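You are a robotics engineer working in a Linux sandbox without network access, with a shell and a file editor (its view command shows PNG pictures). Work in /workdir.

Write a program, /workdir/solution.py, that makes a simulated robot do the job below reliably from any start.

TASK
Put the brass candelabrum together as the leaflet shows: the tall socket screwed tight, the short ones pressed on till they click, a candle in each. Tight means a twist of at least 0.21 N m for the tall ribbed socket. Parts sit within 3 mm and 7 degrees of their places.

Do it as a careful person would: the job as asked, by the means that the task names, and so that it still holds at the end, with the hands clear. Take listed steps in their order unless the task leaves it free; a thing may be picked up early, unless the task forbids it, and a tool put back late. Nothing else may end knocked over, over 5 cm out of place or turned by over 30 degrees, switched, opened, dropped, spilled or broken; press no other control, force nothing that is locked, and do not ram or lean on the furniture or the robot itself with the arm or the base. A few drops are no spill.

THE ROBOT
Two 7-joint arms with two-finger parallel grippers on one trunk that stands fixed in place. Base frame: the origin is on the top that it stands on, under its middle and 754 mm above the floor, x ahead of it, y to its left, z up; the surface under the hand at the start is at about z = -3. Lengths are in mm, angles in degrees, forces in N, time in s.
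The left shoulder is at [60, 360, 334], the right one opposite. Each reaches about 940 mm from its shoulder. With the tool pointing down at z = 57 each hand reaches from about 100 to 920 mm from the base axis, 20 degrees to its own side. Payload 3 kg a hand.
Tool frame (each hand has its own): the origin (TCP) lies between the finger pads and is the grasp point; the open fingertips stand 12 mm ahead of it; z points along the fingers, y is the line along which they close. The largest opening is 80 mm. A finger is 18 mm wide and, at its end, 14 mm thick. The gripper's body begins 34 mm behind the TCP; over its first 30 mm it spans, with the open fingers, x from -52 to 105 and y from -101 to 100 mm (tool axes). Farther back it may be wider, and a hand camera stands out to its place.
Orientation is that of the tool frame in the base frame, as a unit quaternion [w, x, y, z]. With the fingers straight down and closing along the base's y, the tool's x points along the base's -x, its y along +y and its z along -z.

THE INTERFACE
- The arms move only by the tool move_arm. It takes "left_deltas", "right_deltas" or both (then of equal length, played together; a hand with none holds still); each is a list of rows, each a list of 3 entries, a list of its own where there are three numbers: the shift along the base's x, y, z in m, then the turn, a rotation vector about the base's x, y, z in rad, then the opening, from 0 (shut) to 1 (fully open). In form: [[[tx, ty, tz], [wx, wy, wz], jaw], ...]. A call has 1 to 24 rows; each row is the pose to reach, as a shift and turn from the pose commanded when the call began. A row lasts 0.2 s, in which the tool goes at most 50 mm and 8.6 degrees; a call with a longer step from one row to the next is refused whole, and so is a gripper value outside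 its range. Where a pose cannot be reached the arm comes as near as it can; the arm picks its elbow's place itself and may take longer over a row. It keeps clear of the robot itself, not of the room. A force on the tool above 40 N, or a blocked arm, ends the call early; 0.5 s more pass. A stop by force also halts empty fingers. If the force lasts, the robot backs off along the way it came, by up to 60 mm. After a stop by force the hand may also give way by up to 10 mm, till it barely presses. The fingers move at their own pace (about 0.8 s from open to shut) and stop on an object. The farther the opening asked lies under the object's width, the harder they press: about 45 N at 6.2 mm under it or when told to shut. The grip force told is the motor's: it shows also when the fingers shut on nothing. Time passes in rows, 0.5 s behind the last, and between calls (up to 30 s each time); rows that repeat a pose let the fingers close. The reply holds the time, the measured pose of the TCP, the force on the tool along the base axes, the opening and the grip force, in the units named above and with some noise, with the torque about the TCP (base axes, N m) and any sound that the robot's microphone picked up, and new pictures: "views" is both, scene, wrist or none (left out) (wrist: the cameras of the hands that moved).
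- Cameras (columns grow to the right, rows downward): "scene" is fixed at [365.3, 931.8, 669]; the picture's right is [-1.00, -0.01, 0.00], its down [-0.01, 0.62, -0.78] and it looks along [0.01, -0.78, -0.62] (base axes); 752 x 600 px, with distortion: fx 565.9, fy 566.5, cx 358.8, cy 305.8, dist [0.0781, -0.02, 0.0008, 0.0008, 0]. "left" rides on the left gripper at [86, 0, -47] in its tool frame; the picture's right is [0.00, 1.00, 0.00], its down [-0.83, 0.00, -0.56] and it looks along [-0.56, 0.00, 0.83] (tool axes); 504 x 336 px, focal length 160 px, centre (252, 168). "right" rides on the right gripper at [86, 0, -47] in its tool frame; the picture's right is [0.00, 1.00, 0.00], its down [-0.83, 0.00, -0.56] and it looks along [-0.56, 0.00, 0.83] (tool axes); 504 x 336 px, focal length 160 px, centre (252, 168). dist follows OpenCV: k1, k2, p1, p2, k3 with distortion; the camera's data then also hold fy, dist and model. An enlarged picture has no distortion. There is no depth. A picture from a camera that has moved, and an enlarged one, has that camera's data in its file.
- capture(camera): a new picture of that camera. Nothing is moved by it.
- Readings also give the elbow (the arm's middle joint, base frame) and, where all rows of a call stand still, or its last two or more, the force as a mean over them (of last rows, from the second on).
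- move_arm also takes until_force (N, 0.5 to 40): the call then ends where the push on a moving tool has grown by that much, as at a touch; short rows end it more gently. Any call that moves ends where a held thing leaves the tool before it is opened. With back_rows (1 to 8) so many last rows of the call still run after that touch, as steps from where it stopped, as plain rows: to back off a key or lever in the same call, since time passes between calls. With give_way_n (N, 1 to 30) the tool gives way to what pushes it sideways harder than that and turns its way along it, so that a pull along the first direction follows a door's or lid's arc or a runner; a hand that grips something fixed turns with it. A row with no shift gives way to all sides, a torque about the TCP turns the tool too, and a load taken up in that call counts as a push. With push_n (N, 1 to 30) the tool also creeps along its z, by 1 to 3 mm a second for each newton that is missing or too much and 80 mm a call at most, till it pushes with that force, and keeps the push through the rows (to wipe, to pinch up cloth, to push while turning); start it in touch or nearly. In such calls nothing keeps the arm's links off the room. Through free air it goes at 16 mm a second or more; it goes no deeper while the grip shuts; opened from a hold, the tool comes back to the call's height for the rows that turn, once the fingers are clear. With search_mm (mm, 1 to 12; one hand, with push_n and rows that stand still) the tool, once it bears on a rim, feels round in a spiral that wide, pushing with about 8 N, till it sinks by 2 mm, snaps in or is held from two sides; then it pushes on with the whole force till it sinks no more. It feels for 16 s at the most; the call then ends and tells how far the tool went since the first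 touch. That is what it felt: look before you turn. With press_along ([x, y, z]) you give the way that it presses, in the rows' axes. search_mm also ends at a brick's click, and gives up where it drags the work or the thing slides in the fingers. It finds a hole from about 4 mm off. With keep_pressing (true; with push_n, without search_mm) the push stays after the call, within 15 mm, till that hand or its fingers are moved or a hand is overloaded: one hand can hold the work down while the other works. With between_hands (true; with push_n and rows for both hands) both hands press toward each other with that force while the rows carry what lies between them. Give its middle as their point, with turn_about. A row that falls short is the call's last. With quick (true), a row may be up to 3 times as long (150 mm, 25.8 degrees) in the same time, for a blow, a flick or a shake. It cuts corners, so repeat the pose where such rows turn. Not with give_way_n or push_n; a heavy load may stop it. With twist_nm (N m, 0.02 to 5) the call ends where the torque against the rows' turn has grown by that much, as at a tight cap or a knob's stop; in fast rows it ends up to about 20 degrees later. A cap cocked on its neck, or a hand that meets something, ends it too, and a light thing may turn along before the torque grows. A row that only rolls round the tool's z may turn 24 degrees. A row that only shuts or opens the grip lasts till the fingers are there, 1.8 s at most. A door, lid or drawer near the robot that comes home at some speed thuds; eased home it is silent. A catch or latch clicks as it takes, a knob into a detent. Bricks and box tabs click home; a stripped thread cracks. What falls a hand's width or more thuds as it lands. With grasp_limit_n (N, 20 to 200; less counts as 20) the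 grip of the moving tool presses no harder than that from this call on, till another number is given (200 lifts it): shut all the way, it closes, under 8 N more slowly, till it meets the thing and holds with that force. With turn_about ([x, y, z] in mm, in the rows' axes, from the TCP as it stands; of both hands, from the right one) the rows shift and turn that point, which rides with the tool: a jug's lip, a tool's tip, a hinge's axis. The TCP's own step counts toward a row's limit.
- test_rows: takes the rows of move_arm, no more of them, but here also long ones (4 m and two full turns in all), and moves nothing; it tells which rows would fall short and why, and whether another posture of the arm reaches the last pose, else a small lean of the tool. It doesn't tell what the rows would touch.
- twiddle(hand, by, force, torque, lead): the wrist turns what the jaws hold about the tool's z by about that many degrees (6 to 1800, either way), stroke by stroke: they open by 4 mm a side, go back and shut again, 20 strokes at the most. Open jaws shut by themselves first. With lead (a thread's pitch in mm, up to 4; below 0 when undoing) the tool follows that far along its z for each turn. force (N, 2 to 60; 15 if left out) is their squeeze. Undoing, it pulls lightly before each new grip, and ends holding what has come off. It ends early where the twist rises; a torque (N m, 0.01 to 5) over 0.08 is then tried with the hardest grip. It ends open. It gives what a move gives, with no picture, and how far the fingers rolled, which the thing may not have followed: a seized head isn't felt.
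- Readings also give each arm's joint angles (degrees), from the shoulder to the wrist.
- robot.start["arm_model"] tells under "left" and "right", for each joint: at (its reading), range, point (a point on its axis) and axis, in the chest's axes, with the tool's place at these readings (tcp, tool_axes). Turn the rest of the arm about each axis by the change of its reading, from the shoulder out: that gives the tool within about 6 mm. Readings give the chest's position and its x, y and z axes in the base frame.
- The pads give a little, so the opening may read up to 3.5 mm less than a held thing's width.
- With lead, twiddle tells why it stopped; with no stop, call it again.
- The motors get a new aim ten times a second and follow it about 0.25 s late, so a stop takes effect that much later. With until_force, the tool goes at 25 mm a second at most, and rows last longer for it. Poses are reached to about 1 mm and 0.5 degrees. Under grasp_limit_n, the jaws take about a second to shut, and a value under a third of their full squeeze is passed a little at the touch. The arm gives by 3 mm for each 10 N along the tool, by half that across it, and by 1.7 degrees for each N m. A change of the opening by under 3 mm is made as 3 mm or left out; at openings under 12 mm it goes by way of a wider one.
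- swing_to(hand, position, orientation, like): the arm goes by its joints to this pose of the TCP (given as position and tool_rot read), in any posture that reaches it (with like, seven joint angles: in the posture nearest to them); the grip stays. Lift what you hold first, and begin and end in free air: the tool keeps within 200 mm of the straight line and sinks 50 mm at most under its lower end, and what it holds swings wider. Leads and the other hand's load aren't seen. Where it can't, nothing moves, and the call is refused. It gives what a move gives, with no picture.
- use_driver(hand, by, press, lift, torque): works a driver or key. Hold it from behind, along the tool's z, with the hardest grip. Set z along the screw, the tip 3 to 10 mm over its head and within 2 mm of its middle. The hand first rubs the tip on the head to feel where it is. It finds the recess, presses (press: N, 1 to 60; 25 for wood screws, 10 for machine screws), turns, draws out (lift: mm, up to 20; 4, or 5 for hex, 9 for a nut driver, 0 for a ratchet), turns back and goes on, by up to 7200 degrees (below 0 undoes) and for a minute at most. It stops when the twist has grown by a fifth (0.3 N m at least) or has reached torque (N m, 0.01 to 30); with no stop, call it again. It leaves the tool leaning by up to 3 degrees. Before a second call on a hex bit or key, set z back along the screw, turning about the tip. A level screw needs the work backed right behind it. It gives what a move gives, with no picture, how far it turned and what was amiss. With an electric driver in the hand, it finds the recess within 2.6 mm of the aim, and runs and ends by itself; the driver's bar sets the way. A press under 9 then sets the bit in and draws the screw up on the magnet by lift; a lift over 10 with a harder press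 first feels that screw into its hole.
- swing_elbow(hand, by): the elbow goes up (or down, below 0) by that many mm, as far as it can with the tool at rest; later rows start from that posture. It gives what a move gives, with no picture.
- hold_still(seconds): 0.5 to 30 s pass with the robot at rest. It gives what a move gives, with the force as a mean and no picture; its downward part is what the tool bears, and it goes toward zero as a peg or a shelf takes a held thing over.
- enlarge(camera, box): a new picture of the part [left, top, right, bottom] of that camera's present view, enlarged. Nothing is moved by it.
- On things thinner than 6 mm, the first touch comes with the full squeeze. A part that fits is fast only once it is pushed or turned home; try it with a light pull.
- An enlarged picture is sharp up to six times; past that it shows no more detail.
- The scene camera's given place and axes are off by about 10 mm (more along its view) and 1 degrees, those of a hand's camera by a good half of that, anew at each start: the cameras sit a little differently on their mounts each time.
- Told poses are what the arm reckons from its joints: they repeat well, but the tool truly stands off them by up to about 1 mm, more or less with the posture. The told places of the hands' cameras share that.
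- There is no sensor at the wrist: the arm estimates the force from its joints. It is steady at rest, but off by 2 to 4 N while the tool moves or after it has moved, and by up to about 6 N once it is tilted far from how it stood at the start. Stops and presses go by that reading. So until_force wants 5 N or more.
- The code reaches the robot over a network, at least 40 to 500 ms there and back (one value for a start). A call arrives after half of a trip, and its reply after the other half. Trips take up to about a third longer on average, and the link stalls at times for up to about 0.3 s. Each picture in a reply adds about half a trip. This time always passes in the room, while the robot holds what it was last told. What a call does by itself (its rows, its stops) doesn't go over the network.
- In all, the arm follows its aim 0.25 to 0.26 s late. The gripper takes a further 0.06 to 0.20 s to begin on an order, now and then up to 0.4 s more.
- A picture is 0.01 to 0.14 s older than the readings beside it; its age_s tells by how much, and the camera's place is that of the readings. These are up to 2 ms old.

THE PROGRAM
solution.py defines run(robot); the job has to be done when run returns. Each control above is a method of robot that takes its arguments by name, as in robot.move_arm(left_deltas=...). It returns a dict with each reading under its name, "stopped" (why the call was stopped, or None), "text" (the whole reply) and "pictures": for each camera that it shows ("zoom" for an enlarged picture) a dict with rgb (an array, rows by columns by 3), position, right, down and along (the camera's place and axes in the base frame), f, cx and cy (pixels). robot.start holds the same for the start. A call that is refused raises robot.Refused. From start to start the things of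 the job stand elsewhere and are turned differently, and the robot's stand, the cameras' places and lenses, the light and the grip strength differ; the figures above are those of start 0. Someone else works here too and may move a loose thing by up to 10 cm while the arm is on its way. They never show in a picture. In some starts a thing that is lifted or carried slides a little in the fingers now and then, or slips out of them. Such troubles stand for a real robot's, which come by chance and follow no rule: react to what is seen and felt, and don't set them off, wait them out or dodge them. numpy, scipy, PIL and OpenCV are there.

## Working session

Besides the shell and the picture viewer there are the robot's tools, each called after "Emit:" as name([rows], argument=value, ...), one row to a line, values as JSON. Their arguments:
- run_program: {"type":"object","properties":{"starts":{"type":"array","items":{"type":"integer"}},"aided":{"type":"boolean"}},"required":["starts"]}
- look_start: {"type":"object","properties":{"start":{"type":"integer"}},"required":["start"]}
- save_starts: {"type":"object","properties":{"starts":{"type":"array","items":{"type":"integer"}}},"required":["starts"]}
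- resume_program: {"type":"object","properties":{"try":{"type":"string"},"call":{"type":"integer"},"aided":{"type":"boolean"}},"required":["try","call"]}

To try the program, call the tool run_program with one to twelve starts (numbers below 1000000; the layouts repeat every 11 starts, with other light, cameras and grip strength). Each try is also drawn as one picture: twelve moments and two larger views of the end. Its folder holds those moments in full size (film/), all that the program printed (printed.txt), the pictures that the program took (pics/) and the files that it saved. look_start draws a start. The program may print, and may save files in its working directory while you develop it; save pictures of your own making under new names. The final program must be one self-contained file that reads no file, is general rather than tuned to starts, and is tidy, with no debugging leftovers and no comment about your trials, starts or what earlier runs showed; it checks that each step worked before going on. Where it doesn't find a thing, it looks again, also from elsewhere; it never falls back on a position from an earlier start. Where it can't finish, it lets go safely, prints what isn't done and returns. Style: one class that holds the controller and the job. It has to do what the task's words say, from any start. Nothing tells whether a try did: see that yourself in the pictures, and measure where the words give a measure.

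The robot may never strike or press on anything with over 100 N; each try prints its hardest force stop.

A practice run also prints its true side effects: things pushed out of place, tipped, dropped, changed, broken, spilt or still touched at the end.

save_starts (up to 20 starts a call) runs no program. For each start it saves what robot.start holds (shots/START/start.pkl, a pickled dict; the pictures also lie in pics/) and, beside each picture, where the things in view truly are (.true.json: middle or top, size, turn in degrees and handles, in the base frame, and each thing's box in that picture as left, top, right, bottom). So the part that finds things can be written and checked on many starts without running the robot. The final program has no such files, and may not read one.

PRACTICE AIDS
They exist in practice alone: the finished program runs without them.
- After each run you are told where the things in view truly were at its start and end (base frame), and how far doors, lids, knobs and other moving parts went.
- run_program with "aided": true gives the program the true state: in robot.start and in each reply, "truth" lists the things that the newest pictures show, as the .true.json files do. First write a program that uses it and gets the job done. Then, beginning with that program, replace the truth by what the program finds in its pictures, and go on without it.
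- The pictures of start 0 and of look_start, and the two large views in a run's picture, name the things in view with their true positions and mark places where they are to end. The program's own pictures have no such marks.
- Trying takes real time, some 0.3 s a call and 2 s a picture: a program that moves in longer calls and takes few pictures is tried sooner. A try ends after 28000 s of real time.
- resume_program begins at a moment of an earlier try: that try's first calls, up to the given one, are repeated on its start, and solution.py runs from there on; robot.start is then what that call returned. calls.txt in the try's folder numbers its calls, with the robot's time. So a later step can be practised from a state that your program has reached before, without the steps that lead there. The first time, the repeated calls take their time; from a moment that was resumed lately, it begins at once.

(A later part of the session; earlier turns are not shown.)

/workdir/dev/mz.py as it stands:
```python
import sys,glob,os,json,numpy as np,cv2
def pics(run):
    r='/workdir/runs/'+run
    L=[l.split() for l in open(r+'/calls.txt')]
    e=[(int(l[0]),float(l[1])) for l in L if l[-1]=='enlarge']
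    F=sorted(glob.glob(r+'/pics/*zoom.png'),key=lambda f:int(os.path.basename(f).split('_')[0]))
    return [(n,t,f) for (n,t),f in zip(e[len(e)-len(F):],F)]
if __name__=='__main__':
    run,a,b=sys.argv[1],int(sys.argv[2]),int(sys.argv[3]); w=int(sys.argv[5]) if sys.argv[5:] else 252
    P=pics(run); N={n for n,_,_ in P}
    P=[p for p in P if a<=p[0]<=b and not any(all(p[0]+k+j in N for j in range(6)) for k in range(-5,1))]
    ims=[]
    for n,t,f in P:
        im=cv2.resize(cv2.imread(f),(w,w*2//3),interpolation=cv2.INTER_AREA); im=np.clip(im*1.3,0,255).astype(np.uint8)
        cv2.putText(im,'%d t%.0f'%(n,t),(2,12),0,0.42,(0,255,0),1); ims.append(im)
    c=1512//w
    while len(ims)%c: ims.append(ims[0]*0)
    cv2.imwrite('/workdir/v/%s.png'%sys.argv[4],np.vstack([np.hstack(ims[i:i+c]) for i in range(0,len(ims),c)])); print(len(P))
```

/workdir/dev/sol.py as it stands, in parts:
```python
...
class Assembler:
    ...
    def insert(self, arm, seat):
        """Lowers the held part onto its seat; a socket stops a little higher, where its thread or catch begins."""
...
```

View /workdir/runs/071_start109/film.png

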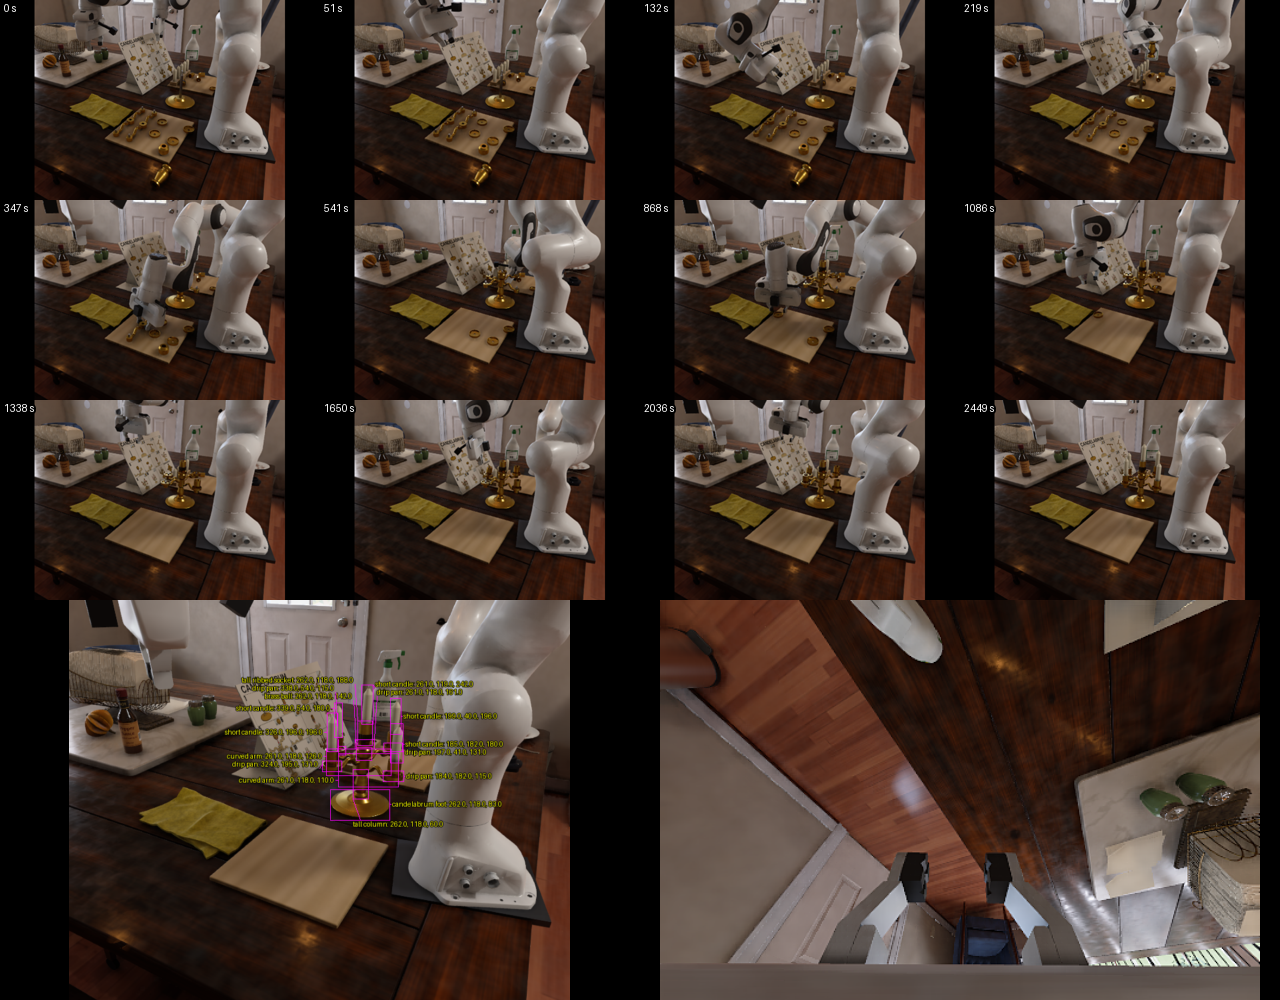

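```bash
cd /workdir && python3 - <<'E'
import numpy as np
# foot (x,y,z,turn), column, ball, arms (x,y,z,turn), pans, candles, tall socket: as told after the run
D={
101:((234,92,82,156),(234,93,59),(233,93,141),[(235,93,125,-114),(234,92,109,-24)],[(194,1,131),(234,93,161),(326,51,115),(275,184,131),(144,134,115)],[(144,133,179),(326,52,179),(194,2,195),(275,184,195),(234,93,241)],(234,92,187)),
102:((297,115,81,-159),(298,115,59),(297,115,141),[(297,115,109,22),(297,115,125,-69)],[(333,21,130),(390,153,114),(260,208,130),(296,115,160),(204,78,114)],[(204,78,179),(390,152,179),(333,22,195),(261,208,195),(297,115,241)],(297,115,187)),
103:((238,105,83,-3),(238,106,61),(238,105,143),[(238,105,126,87),(238,105,110,-3)],[(137,111,116),(237,105,162),(244,205,132),(233,6,132),(337,100,116)],[(138,111,181),(338,99,181),(232,6,197),(244,205,197),(238,106,243)],(238,105,189)),
104:((365,78,86,157),(366,77,64),(365,79,146),[(365,78,129,-114),(365,78,113,-23)],[(406,170,135),(365,78,165),(325,-14,135),(457,38,119),(273,117,119)],[(273,117,184),(457,39,184),(325,-14,200),(405,169,200),(365,78,246)],(365,78,192)),
105:((230,119,83,-118),(231,119,60),(229,119,142),[(230,119,126,-118),(230,119,110,-27)],[(184,30,132),(230,119,162),(319,74,116),(277,208,132),(140,164,116)],[(141,164,180),(319,74,180),(184,30,196),(276,208,196),(230,119,242)],(230,119,188)),
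106:((250,138,78,114),(250,138,56),(250,138,138),[(250,138,122,-66),(250,138,106,-156)],[(341,179,111),(159,97,111),(210,230,127),(291,46,127),(250,138,157)],[(159,98,176),(341,179,176),(291,47,192),(209,230,192),(249,138,238)],(250,138,184)),
107:((263,109,84,-109),(263,110,62),(263,109,144),[(263,109,127,-109),(263,109,111,-19)],[(230,14,133),(262,110,163),(295,204,133),(167,141,117),(358,78,117)],[(168,141,182),(358,78,182),(230,14,198),(295,204,198),(263,109,244)],(263,109,190)),
108:((380,150,82,176),(380,151,59),(380,151,141),[(380,150,109,176),(380,150,125,-93)],[(375,50,130),(280,158,114),(384,250,130),(480,143,114),(379,150,160)],[(280,157,179),(480,142,179),(374,50,195),(384,250,195),(380,150,241)],(380,150,187)),
109:((262,118,83,50),(262,118,60),(262,118,142),[(261,118,110,-40),(261,118,126,-129)],[(184,182,115),(261,118,161),(197,41,131),(324,195,131),(338,54,115)],[(185,182,180),(339,54,180),(199,40,196),(326,196,196),(261,119,242)],(262,118,188)),
154:((377,104,85,-19),(377,103,62),(377,104,144),[(377,104,128,-109),(377,104,112,161)],[(282,136,118),(473,72,118),(345,9,134),(378,103,164),(409,198,134)],[(283,137,182),(472,72,182),(345,9,198),(409,198,198),(377,104,244)],(377,104,190)),
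155:((217,102,81,-35),(217,103,58),(218,102,140),[(217,102,124,-123),(217,102,108,-35)],[(299,46,114),(217,102,160),(163,18,130),(272,186,130),(135,159,114)],[(300,45,178),(163,18,194),(271,186,194),(135,158,178),(217,102,240)],(217,102,186)),
}
for s,(f,c,b,A,P,C,t) in D.items():
    F=np.array(f[:3],float); e=lambda p,dz,o=(0,0):np.linalg.norm(np.array(p[:3])-F-[o[0],o[1],dz])
    A=sorted(A,key=lambda a:a[2]); E=[e(c,-22),e(b,59),e(A[0],27),e(A[1],43),e(t,105)]
    seats=[((0,0),79,159)]
    for a,dp,dc in ((A[0],33,97),(A[1],49,113)):
        u=100*np.array([np.cos(np.radians(a[3])),np.sin(np.radians(a[3]))]); seats+=[(u,dp,dc),(-u,dp,dc)]
    for o,dp,dc in seats: E+=[min(e(p,dp,o) for p in P),min(e(p,dc,o) for p in C)]
    print(s,'worst %.1f mm'%max(E),'arms cross',abs((A[0][3]-A[1][3])%180))
E
for s in 101 102 103 104 105 106 107 108 109 154 155; do awk '{ $1="";$2="";$3=""; print }' runs/071_start$s/calls.txt | sort | uniq -c | tr '\n' ';' | tr -s ' '; echo; done
python3 - <<'E'
import cv2,glob,numpy as np
S=[101,102,103,104,105,106,107,108,109,154,155]
ims=[]
for s in S:
    im=cv2.imread(sorted(glob.glob(f'/workdir/runs/071_start{s}/film/*.png'))[-1])
    im=cv2.resize(im[20:300,170:480],(434,392),interpolation=cv2.INTER_CUBIC); im=np.clip(im*1.25,0,255).astype(np.uint8)
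    cv2.putText(im,str(s),(4,20),0,0.7,(0,255,0),2); ims.append(im)
ims.append(ims[0]*0)
cv2.imwrite('/workdir/v/ends071.png',np.vstack([np.hstack(ims[i:i+4]) for i in range(0,12,4)]))
E
sed -n 1585,1625p solution.py; sed -n 1765,1806p solution.py
```

```text
101 worst 1.9 mm arms cross 90
102 worst 1.2 mm arms cross 91
103 worst 1.5 mm arms cross 90
104 worst 1.4 mm arms cross 91
105 worst 1.4 mm arms cross 91
106 worst 1.4 mm arms cross 90
107 worst 1.9 mm arms cross 90
108 worst 1.6 mm arms cross 89
109 worst 2.4 mm arms cross 89
154 worst 1.6 mm arms cross 90
155 worst 1.4 mm arms cross 88
 327 enlarge; 671 move_arm; 13 swing_elbow; 236 test_rows; 3 twiddle;
 259 enlarge; 635 move_arm; 12 swing_elbow; 216 test_rows; 4 twiddle;
 332 enlarge; 685 move_arm; 17 swing_elbow; 257 test_rows; 3 twiddle;
 284 enlarge; 622 move_arm; 7 swing_elbow; 220 test_rows; 3 twiddle;
 318 enlarge; 681 move_arm; 15 swing_elbow; 274 test_rows; 3 twiddle;
 376 enlarge; 734 move_arm; 21 swing_elbow; 272 test_rows; 3 twiddle;
 339 enlarge; 679 move_arm; 15 swing_elbow; 241 test_rows; 3 twiddle;
 311 enlarge; 669 move_arm; 13 swing_elbow; 256 test_rows; 3 twiddle;
 376 enlarge; 797 move_arm; 18 swing_elbow; 284 test_rows; 3 twiddle;
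 320 enlarge; 646 move_arm; 12 swing_elbow; 234 test_rows; 3 twiddle;
 337 enlarge; 713 move_arm; 15 swing_elbow; 251 test_rows; 3 twiddle;
            self.set_jaw(arm, 0)
            self.play(arm, line(arm.pose, motion @ arm.pose, 1, 1), push_n=5, press_along=DOWN)
            item.pose = motion @ item.pose
            self.set_jaw(arm, arm.opening + 10)
            self.free_fingers(arm, 20)

    def press(self, seat, item):
        """Presses on a socket's rim, harder and harder, till it clicks and is home; gives the arm that did it."""
        plans = self.touches(item, [carry(item.pose, item.form.height * Z)], (0, -6, 6, -12, 12), [0 * Z])
        plan = next(filter(self.reach, sorted(plans, key=lambda plan: plan.cost + abs(plan.way.lean))), None)
        if not plan:
            raise RuntimeError("the short socket cannot be reached on its seat")
        arm, least = plan.arm, 30 if seat.caught else 22
        self.glide(arm, frame(arm.pose[:3, 3] - 3 * Z, plan.tool[:3, :3]), 0.7, until_force=5)
        for force in (10, 14, 18, 22, 26, 30, 30, 30):
            self.play(arm, [arm.pose] * 6, push_n=force, press_along=DOWN)
            if seat.caught and force >= least:
                break
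        else:
            self.glide(arm, shifted(arm.pose, -4 * Z), 0.3, until_force=5)
        self.play(arm, [arm.pose] * 6, push_n=3, press_along=DOWN)
        self.glide(arm, shifted(arm.pose, 20 * Z), 5)
        if not seat.caught:
            raise RuntimeError("the short socket does not click")
        return arm

    @staticmethod
    def occupant(seat, views, others):
        """The part as the views show it on a seat, or stuck on its way there, with its score."""
        yaws = (0, -4, 4) if seat.kind == "arm" else (0,)
        guesses = [thing(seat.kind, shifted(seat.pose, rise * Z) @ turn(Z, yaw))
                   for rise in np.arange(0, seat.depth + 4, 4) for yaw in yaws]
        hinges = unit(lattice((1, 1, 0), 1)) if seat.kind == "short socket" else ()
        guesses += [thing(seat.kind, shifted(seat.pose, 1.5 * Z) @ turn(hinge, 9)) for hinge in hinges]
        for guess in guesses:
            guess.score = fit([guess], views, others, (4, 3, 2, 1), (2, 2, 1.5), (4, 4, 3))
        best = max(guesses, key=lambda guess: guess.score + 0.03 * (apart(guess.pose, seat.pose) < 3))
        return best

    def inspect(self, seat, arm=None):
        """Looks whether a seat holds its part, first with this arm from where it is; one that sits amiss is loose."""
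                self.built += crown
                cost = min(self.stances(arm, item.kind, [item.pose], grips(item.kind), ignore)[1].min()
                           for arm in self.arms)
                del self.built[-len(crown):]
                if cost > 15 and not self.clear_away([item]) and ignore != [item]:
                    self.drag([item])

    def build(self):
        """The steps of the leaflet, in its order."""
        stack = (("column", 30, 0), ("arm", 100, 0), ("arm", 116, 90), ("ball", 132, 0), ("pan", 162, 0),
                 ("tall socket", 165, 0))
        stem = [make_seat(kind, self.foot, frame(z * Z) @ turn(Z, yaw), 175 - z) for kind, z, yaw in stack]
        pans = [make_seat("pan", branch, frame((x, 0, 16)), 13.5) for branch in stem[1:3] for x in (-100, 100)]
        sockets = [make_seat("short socket", pan.guide, shifted(pan.offset, 3 * Z), 10.5, [pan]) for pan in pans]
        candles = [make_seat("candle", cup, frame((cup.form.height - CUP) * Z), CUP) for cup in sockets + stem[-1:]]
        candles[0].after = sockets  # the jolt of one click can tip a socket that clicked before
        self.persist(self.find_square)
        self.persist(self.fill, stem[:1])
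        self.persist(self.make_room)
        self.persist(self.fill, stem)
        self.persist(self.find_pegs, stem[1:3])
        self.persist(self.fill, pans + sockets + candles)
        for candle in candles:
            self.persist(self.inspect, candle)
        self.persist(self.fill, candles)

    def run(self):
        try:
            self.survey()
            self.build()
        except (RuntimeError, LookupError, self.robot.Refused) as trouble:
            done = [item.kind for item in self.built if item is not self.seat]
            left = [f"{part.count - done.count(kind)} x {kind}" for kind, part in PARTS.items()
                    if done.count(kind) < part.count]
            print(f"Not finished: {trouble}. Not in place: {', '.join(left) or 'nothing that is known'}.")
        for step in [self.draw_back, self.empty_hands] + [partial(self.rest, arm) for arm in self.arms]:
            with suppress(RuntimeError, self.robot.Refused):
                step()


def run(robot):
    Assembler(robot).run()
```

View /workdir/v/ends071.png

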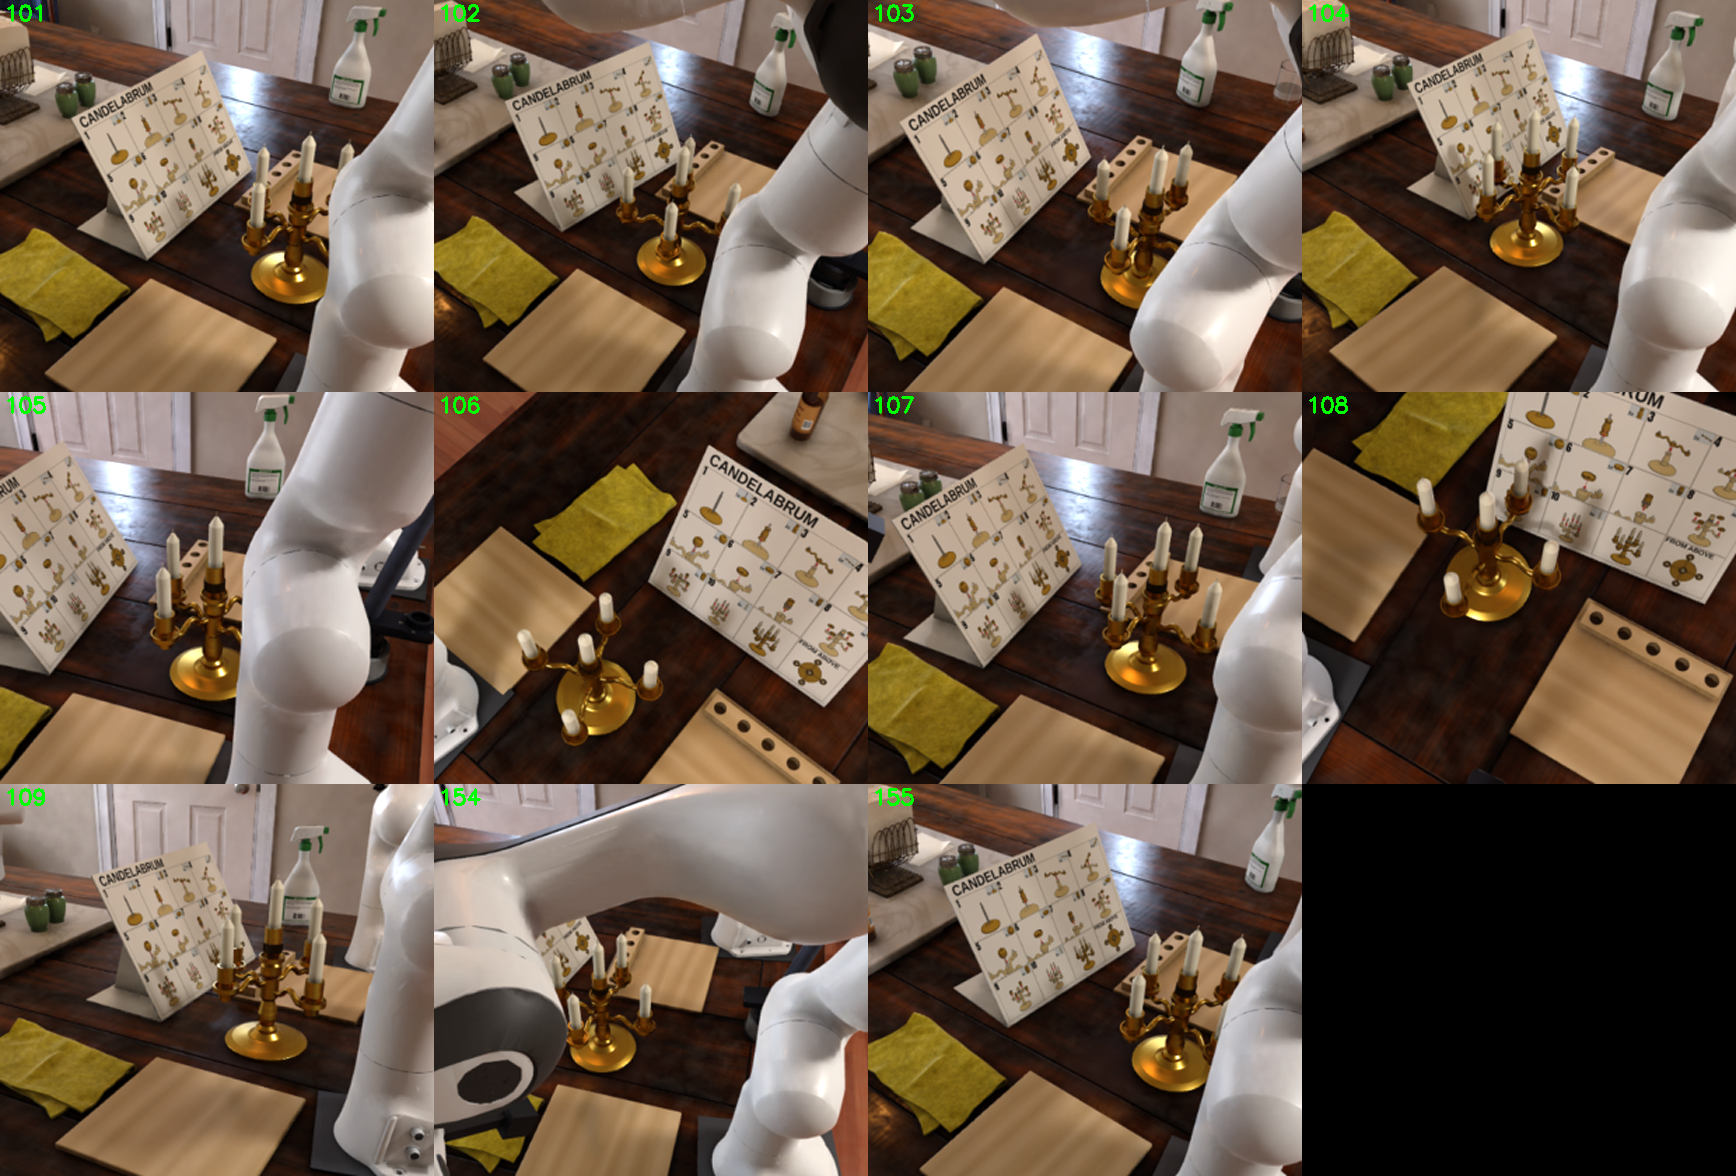

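```bash
cd /workdir && sed -n 688,725p solution.py; sed -n 1625,1755p solution.py
```

```text
        self.tried, self.searched = [], []  # tool poses and places that are better not tried again
        self.read(robot.start)

    # ------------------------------------------------------------------------------ moving

    def read(self, reply):
        for arm in self.arms:
            if f"{arm.name}_position" in reply:
                axes = Rotation.from_quat(np.roll(reply[f"{arm.name}_tool_rot"], -1)).as_matrix()
                arm.pose = frame(reply[f"{arm.name}_position"], axes)
                arm.joints = np.array(reply[f"{arm.name}_joint angles"])
                arm.force, arm.torque = (np.array(reply[f"{arm.name}_{key}"]) for key in ("force", "ft_torque"))
                arm.opening = reply[f"{arm.name}_opening"]
        sounds = [sound for sound in ("snap", "click", "pop") if sound in str(reply.get("heard"))]
        if sounds and self.seat:
            self.seat.caught = "pop" not in sounds
        return reply

    @staticmethod
    def rows(arm, poses):
        twists = twist_between(arm.pose, np.array(poses))
        for before, rotation in zip(twists[:, 3:], twists[1:, 3:]):
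            if before @ rotation < -4:  # past half a turn: go on the same way round
                rotation -= 2 * np.pi * unit(rotation)
        return {f"{arm.name}_deltas": [[(t[:3] / 1000).tolist(), t[3:].tolist(), arm.jaw / 80] for t in twists]}

    def play(self, arm, poses, slack=3.5, **options):
        """Moves through the poses, one a row, and gives the last reply; only a stop that was asked for is allowed."""
        for first in range(0, len(poses), 24):
            some = poses[first:first + 24]
            reply = self.read(self.robot.move_arm(**self.rows(arm, some), **options))
            stop = reply["stopped"]
            if arm.held and (arm.opening < 5 or "left the tool" in str(stop)):
                lost, arm.held = arm.held, None
                raise RuntimeError(f"the {lost.kind} slipped out of the hand")
            if any("out of reach" in key for key in reply) and apart(arm.pose, some[-1]) > slack:
                raise RuntimeError("the arm fell short of its goal")
            if stop and (not options or "limit" in stop and "push_n" not in options):
        """Looks whether a seat holds its part, first with this arm from where it is; one that sits amiss is loose."""
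        there = [item for item in self.loose if is_on(item, seat)]
        self.built += [seat] * (seat not in self.built)
        sight = middle(seat), 2 * seat.form.half.max() + 50
        seen, sits, slant = [], False, min(1.5 + seat.attempts, 5) if "socket" in seat.kind else 6
        for views in chain([self.glances(arm, *sight)] if arm else [], self.close_ups(*sight)):
            part = self.occupant(seat, views, self.screens(seat, *there))
            if part.score > 0.47:
                seen.append(part)
                level = angle_between(part.pose[:3, 2], Z) < slant
                sits = level and apart(part.pose, seat.pose) < 6 and abs(part.pose[2, 3] - seat.pose[2, 3]) < 3
            if sits:
                break
        self.loose = [item for item in self.loose if item not in there]
        if sits and (seat.fast or "socket" not in seat.kind):
            return True
        self.built.remove(seat)
        self.loose += sorted(seen, key=lambda part: part.score)[-1:]
        seat.caught, seat.fast = seat.caught and bool(seen), False
        return False

    def add(self, seat):
        """Sets a part onto a seat, fastens it if it is a socket, and looks whether it sits."""
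        if not all([self.inspect(other) for other in seat.after]):
            raise RuntimeError(f"a {seat.after[0].kind} has moved from its place")
        seat.pose, seat.attempts = seat.guide.pose @ seat.offset, seat.attempts + 1
        seat.targets = [shifted(seat.pose, short * Z) for short in np.arange(0, np.clip(seat.depth - 35, 1, 60), 5)]
        there = [item for item in self.loose if is_on(item, seat)]
        seat.caught = seat.caught and bool(there) and "socket" in seat.kind
        if not seat.caught:
            arm, self.seat = self.fetch(seat), seat
            self.insert(arm, seat)
            there = [self.let_go(arm)]
        elif seat.kind == "short socket" and angle_between(there[0].pose[:3, 2], Z) > 4:
            self.seat = seat
            self.straighten(there[0])
            self.draw_back()
        if "socket" in seat.kind:
            self.seat = seat
            arm, seat.fast = (self.screw if seat.kind == "tall socket" else self.press)(seat, there[0]), True
        sits, self.seat = self.inspect(seat, arm), None
        if not sits:
            raise RuntimeError(f"the {seat.kind} does not sit in its place")

    def fill(self, seats):
        for seat in seats:
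            if seat not in self.built:
                self.add(seat)

    def recover(self, place):
        """Empties the hands after a mishap at a place, and looks anew: there, and all over if a part is missing."""
        if self.seat and self.seat not in self.built:
            self.built.append(self.seat)  # its part may have landed on it
        self.draw_back()
        if np.linalg.norm((place - self.foot.pose[:3, 3])[:2]) < 180:
            self.find_foot()
        self.empty_hands()
        if self.seat:
            self.inspect(self.seat)
            self.seat = None
        self.review(place)
        if self.missing():
            self.review(*WORK_AREA, [view for arm in self.arms for view in self.overlook(arm, STATIONS)], ())

    def persist(self, step, *arguments):
        """Does a step of the job, and after a mishap again, for as long as the job gets on."""
        failures, place = [], None
        while True:
            try:
                if place is not None:
                    self.recover(place)
                    place = None
                return step(*arguments)
            except (RuntimeError, self.robot.Refused):
                failures.append(len(self.built))
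                if failures.count(failures[-1]) == TRIES:
                    raise
                self.tried.append(min(self.arms, key=lambda arm: arm.resting).pose)
                place = self.tried[-1][:3, 3] if place is None else place

    def move_work(self, pose):
        """Notes a new pose of the foot, with all that is on it."""
        motion = pose @ inverse(self.foot.pose)
        for item in self.built + [item for item in self.loose if self.seat and is_on(item, self.seat)]:
            item.pose = motion @ item.pose

    def find_foot(self):
        """Looks whether the work still stands where it did, and finds it anew if not."""
        foot = thing("foot", self.foot.pose)
        views = self.look_around(middle(foot), 300)
        best_matches([foot], views, (), lattice((130, 130, 0), 4), 4)
        score = fit([foot], views, (), (6, 3, 1.5), (4, 4, 0.5))
        if score > 0.35 and apart(foot.pose, self.foot.pose) > 3:
            self.move_work(foot.pose)
            branch = next((item for item in self.built if item.kind == "arm" and item is not self.seat), None)
            if branch:
                yaws = np.arange(-44, 45)
                scores = [match([thing("arm", branch.pose @ turn(Z, yaw))], views, (), Z[None] * 0, 2) for yaw in yaws]
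                self.move_work(foot.pose @ turn(Z, yaws[np.argmax(scores)]))
            else:
                self.find_square()

    def find_square(self):
        """Finds how the foot's square stem is turned, from close by."""
        arm, near, yaws = self.arms[0], (carry(self.foot.pose, 148 * Z), 30), []
        for side in (-30, 0, 30, 60):
            tool = pointing((0, 0, 0), side, 0)
            if self.travel(arm, shifted(tool, near[0] - carry(tool, np.array((25, 0, 70))))):
                views = [self.look(arm, near[0], 50)]
                guesses = [thing("foot", frame(self.foot.pose[:3, 3]) @ turn(Z, yaw)) for yaw in range(0, 90, 10)]
                for guess in guesses:
                    guess.score = fit([guess], views, (), (3, 1, 0.6, 0.6), (2, 2, 1), (0, 0, 8), near)
                best = max(guesses, key=lambda guess: guess.score)
                if best.score < 0.5:
                    raise RuntimeError("the foot is not where it was")
                yaws.append(heading(best.pose[:3, 0]))
        if not yaws:
            raise RuntimeError("the foot's stem cannot be looked at")
        mean = np.angle(np.exp(4j * np.radians(yaws)).sum(), deg=True) / 4
        self.foot.pose = frame(self.foot.pose[:3, 3]) @ turn(Z, mean + np.median((yaws - mean + 45) % 90 - 45))

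    def find_pegs(self, branches):
        """Finds how the arms have come to lie within their play on the stem."""
        views = sum(islice(self.close_ups(middle(branches[0]), 260), 2), [])
        for branch in branches:
            guesses = [thing("arm", branch.pose @ turn(Z, yaw)) for yaw in sorted(range(-12, 13, 2), key=abs)]
            others = [item for item in self.built if item is not branch]
            best = max(guesses, key=lambda guess: fit([guess], views, others, (3, 2, 1), (2, 2, 1), (0, 0, 2)))
            branch.pose = frame(branch.pose[:3, 3], best.pose[:3, :3])

    def make_room(self):
```

```bash
cd /workdir && python3 - <<'E'
for s in [101,102,103,104,105,106,107,108,109,154,155]:
    L=[l.split() for l in open(f'runs/071_start{s}/calls.txt')]
    out=[];i=0
    while i<len(L):
        j=i
        while j<len(L) and L[j][-1]=='enlarge': j+=1
        if j-i>=6: out.append(f"{L[i][0]}@{float(L[i][1]):.0f}")
        i=max(j,i+1)
    tw=[l[0] for l in L if l[-1]=='twiddle']
    print(s,'wide looks:',' '.join(out),'| twiddle',tw)
E
python3 dev/mz.py 071_start109 100 700 a 189; python3 dev/mz.py 071_start109 700 1478 b 168
```

```text
101 wide looks: 7@12 16@22 24@27 36@43 45@52 53@58 91@133 99@141 107@147 526@972 535@982 543@987 671@1203 680@1214 688@1220 | twiddle ['349', '351', '353']
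102 wide looks: 7@12 15@18 23@23 35@37 44@45 52@49 | twiddle ['356', '358', '360', '386']
103 wide looks: 7@14 15@24 23@32 35@52 44@64 52@71 264@496 272@506 280@514 502@1039 510@1046 519@1057 672@1393 680@1401 688@1411 | twiddle ['400', '402', '404']
104 wide looks: 7@13 15@22 23@28 35@44 44@54 52@60 508@943 516@951 524@957 | twiddle ['332', '334', '336']
105 wide looks: 7@13 16@23 24@29 36@46 45@56 53@62 198@347 206@356 214@362 223@369 231@375 240@384 | twiddle ['483', '485', '487']
106 wide looks: 7@11 16@17 24@20 37@33 46@40 54@43 184@254 193@258 202@263 560@924 568@929 576@932 638@1024 646@1028 654@1033 688@1119 696@1124 705@1130 776@1260 784@1264 792@1268 | twiddle ['407', '409', '411']
107 wide looks: 7@14 15@24 23@32 35@51 44@62 52@70 267@526 275@534 284@547 296@570 305@582 313@590 325@610 333@621 341@629 845@1733 854@1746 862@1754 | twiddle ['449', '451', '453']
108 wide looks: 7@12 16@19 24@23 37@37 46@44 54@48 752@1214 761@1222 769@1227 898@1411 906@1417 914@1420 | twiddle ['359', '361', '363']
109 wide looks: 7@13 16@22 24@26 37@42 46@51 54@56 575@1086 583@1092 591@1097 764@1404 772@1411 780@1417 968@1742 976@1748 986@1760 1148@1998 1156@2004 1164@2009 | twiddle ['378', '380', '382']
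154 wide looks: 7@12 16@20 24@24 37@39 46@47 54@52 329@513 338@521 346@526 559@956 568@966 576@971 612@1047 620@1053 628@1057 | twiddle ['394', '396', '398']
155 wide looks: 7@11 16@18 24@21 36@33 45@40 53@43 548@956 556@959 564@963 639@1073 648@1080 656@1085 798@1283 806@1288 815@1295 | twiddle ['396', '398', '400']
120
139
```

View /workdir/v/b.png

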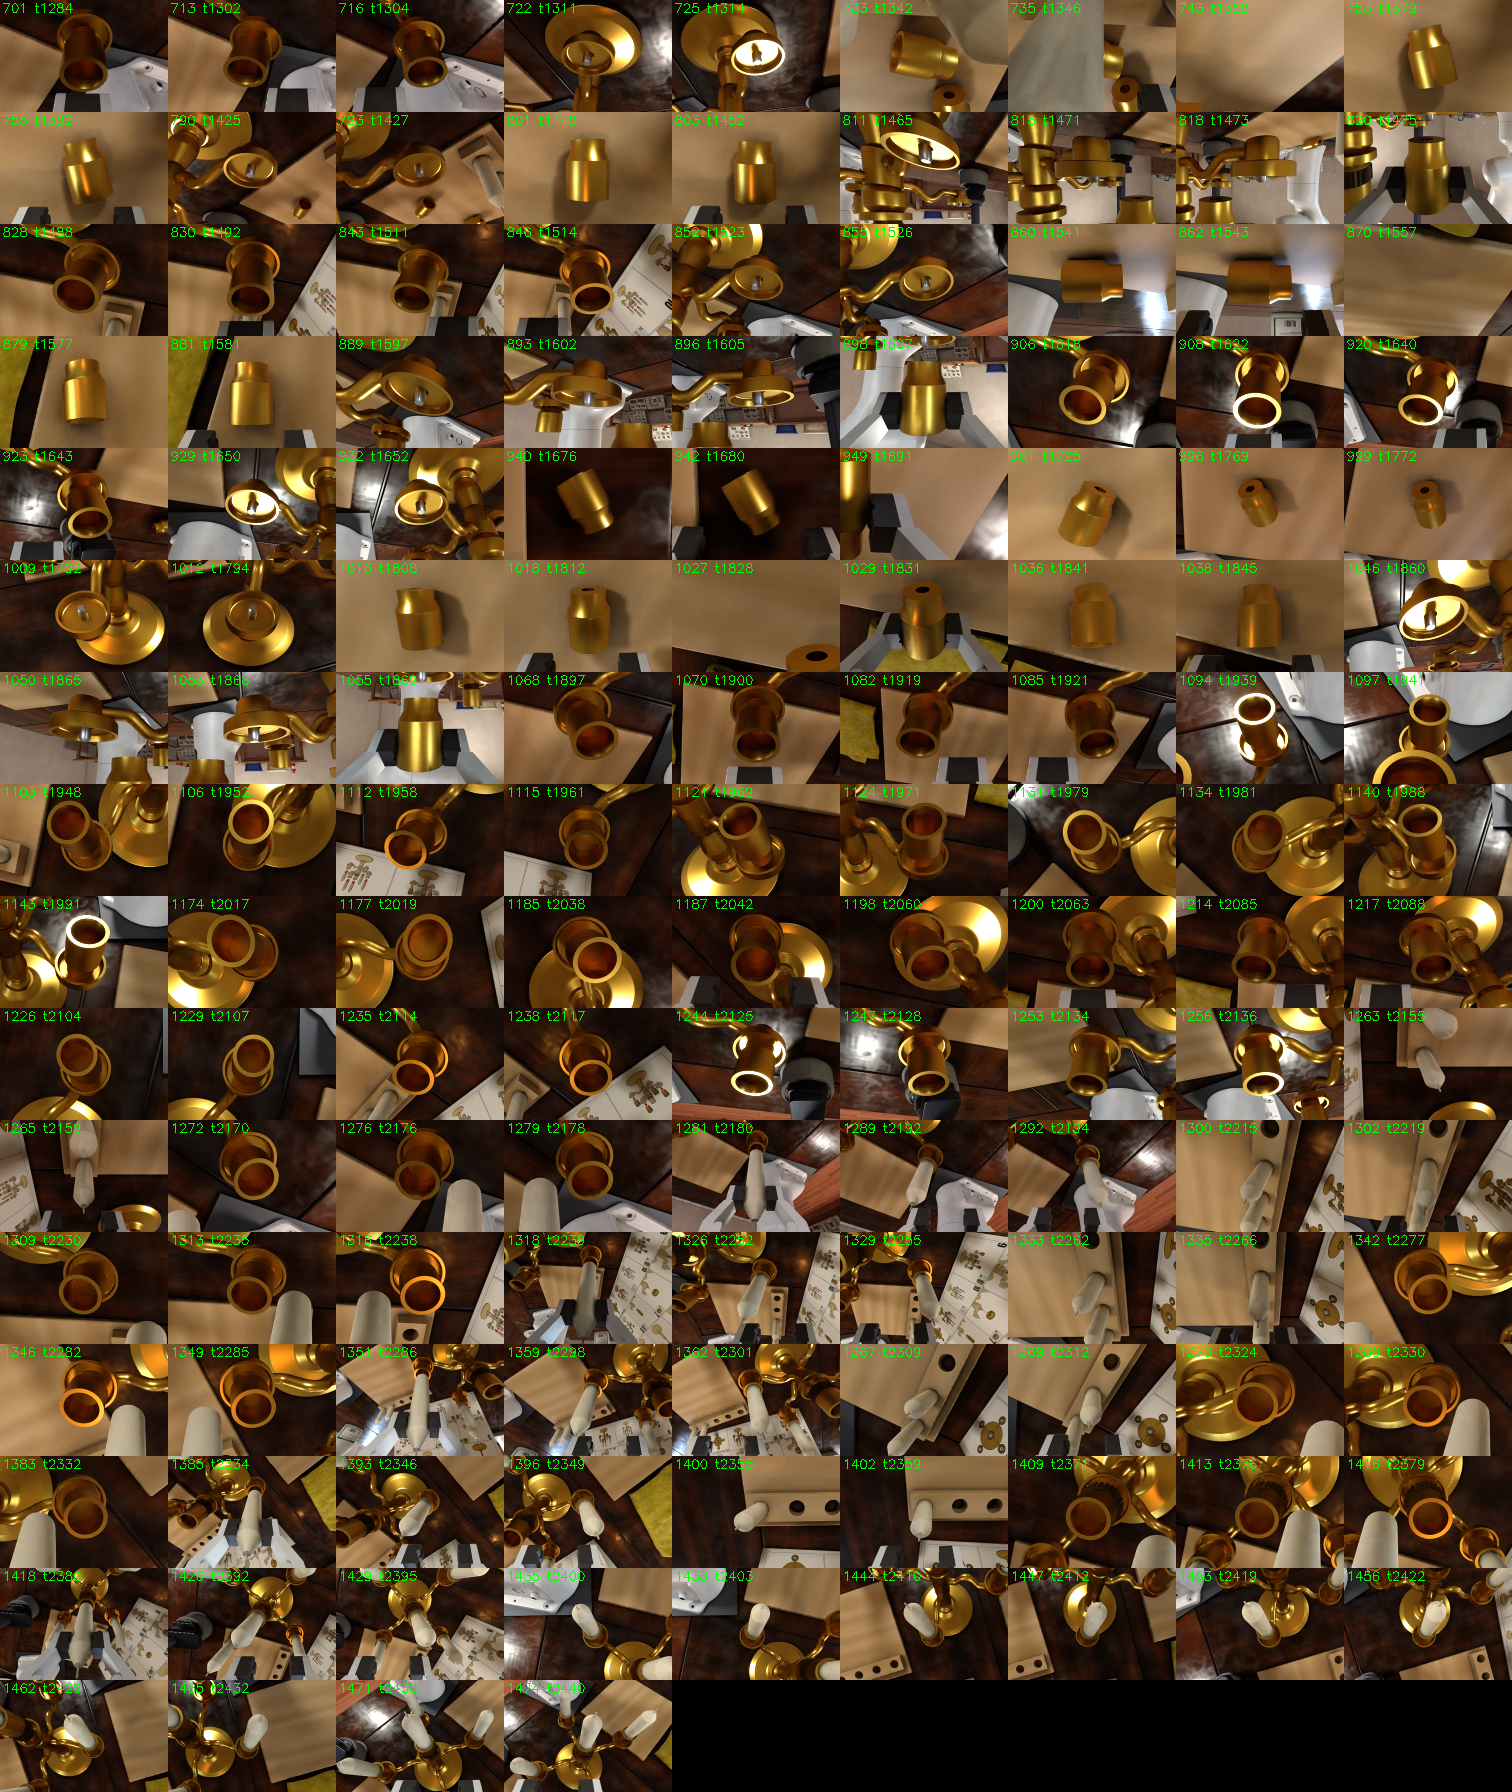

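```bash
cd /workdir && python3 - <<'E'
import sys; sys.path.insert(0,'dev')
from mz import pics
import cv2,numpy as np
EV={101:[91,526,671],103:[264,502,672],104:[508],105:[198],106:[184,560,638,688,776],107:[267,325,845],108:[752,898],109:[575,764,968,1148],154:[329,559,612],155:[548,639,798]}
rows=[]
for s,ev in EV.items():
    P=pics(f'071_start{s}'); N={n for n,_,_ in P}
    P=[p for p in P if not any(all(p[0]+k+j in N for j in range(6)) for k in range(-5,1))]
    for e in ev:
        ims=[]
        for n,t,f in [p for p in P if p[0]<e][-7:]+[p for p in P if p[0]>e][:2]:
            im=cv2.resize(cv2.imread(f),(189,126),interpolation=cv2.INTER_AREA); im=np.clip(im*1.3,0,255).astype(np.uint8)
            cv2.putText(im,'%d: %d%s'%(s,n,' after' if n>e else ''),(2,12),0,0.42,(0,255,0),1); ims.append(im)
        while len(ims)<9: ims.insert(0,ims[0]*0)
        rows.append(np.hstack(ims))
print(len(rows))
for k in range(3): cv2.imwrite(f'v/ev{k}.png',np.vstack(rows[10*k:10*k+10]))
E
```

```text
28
```

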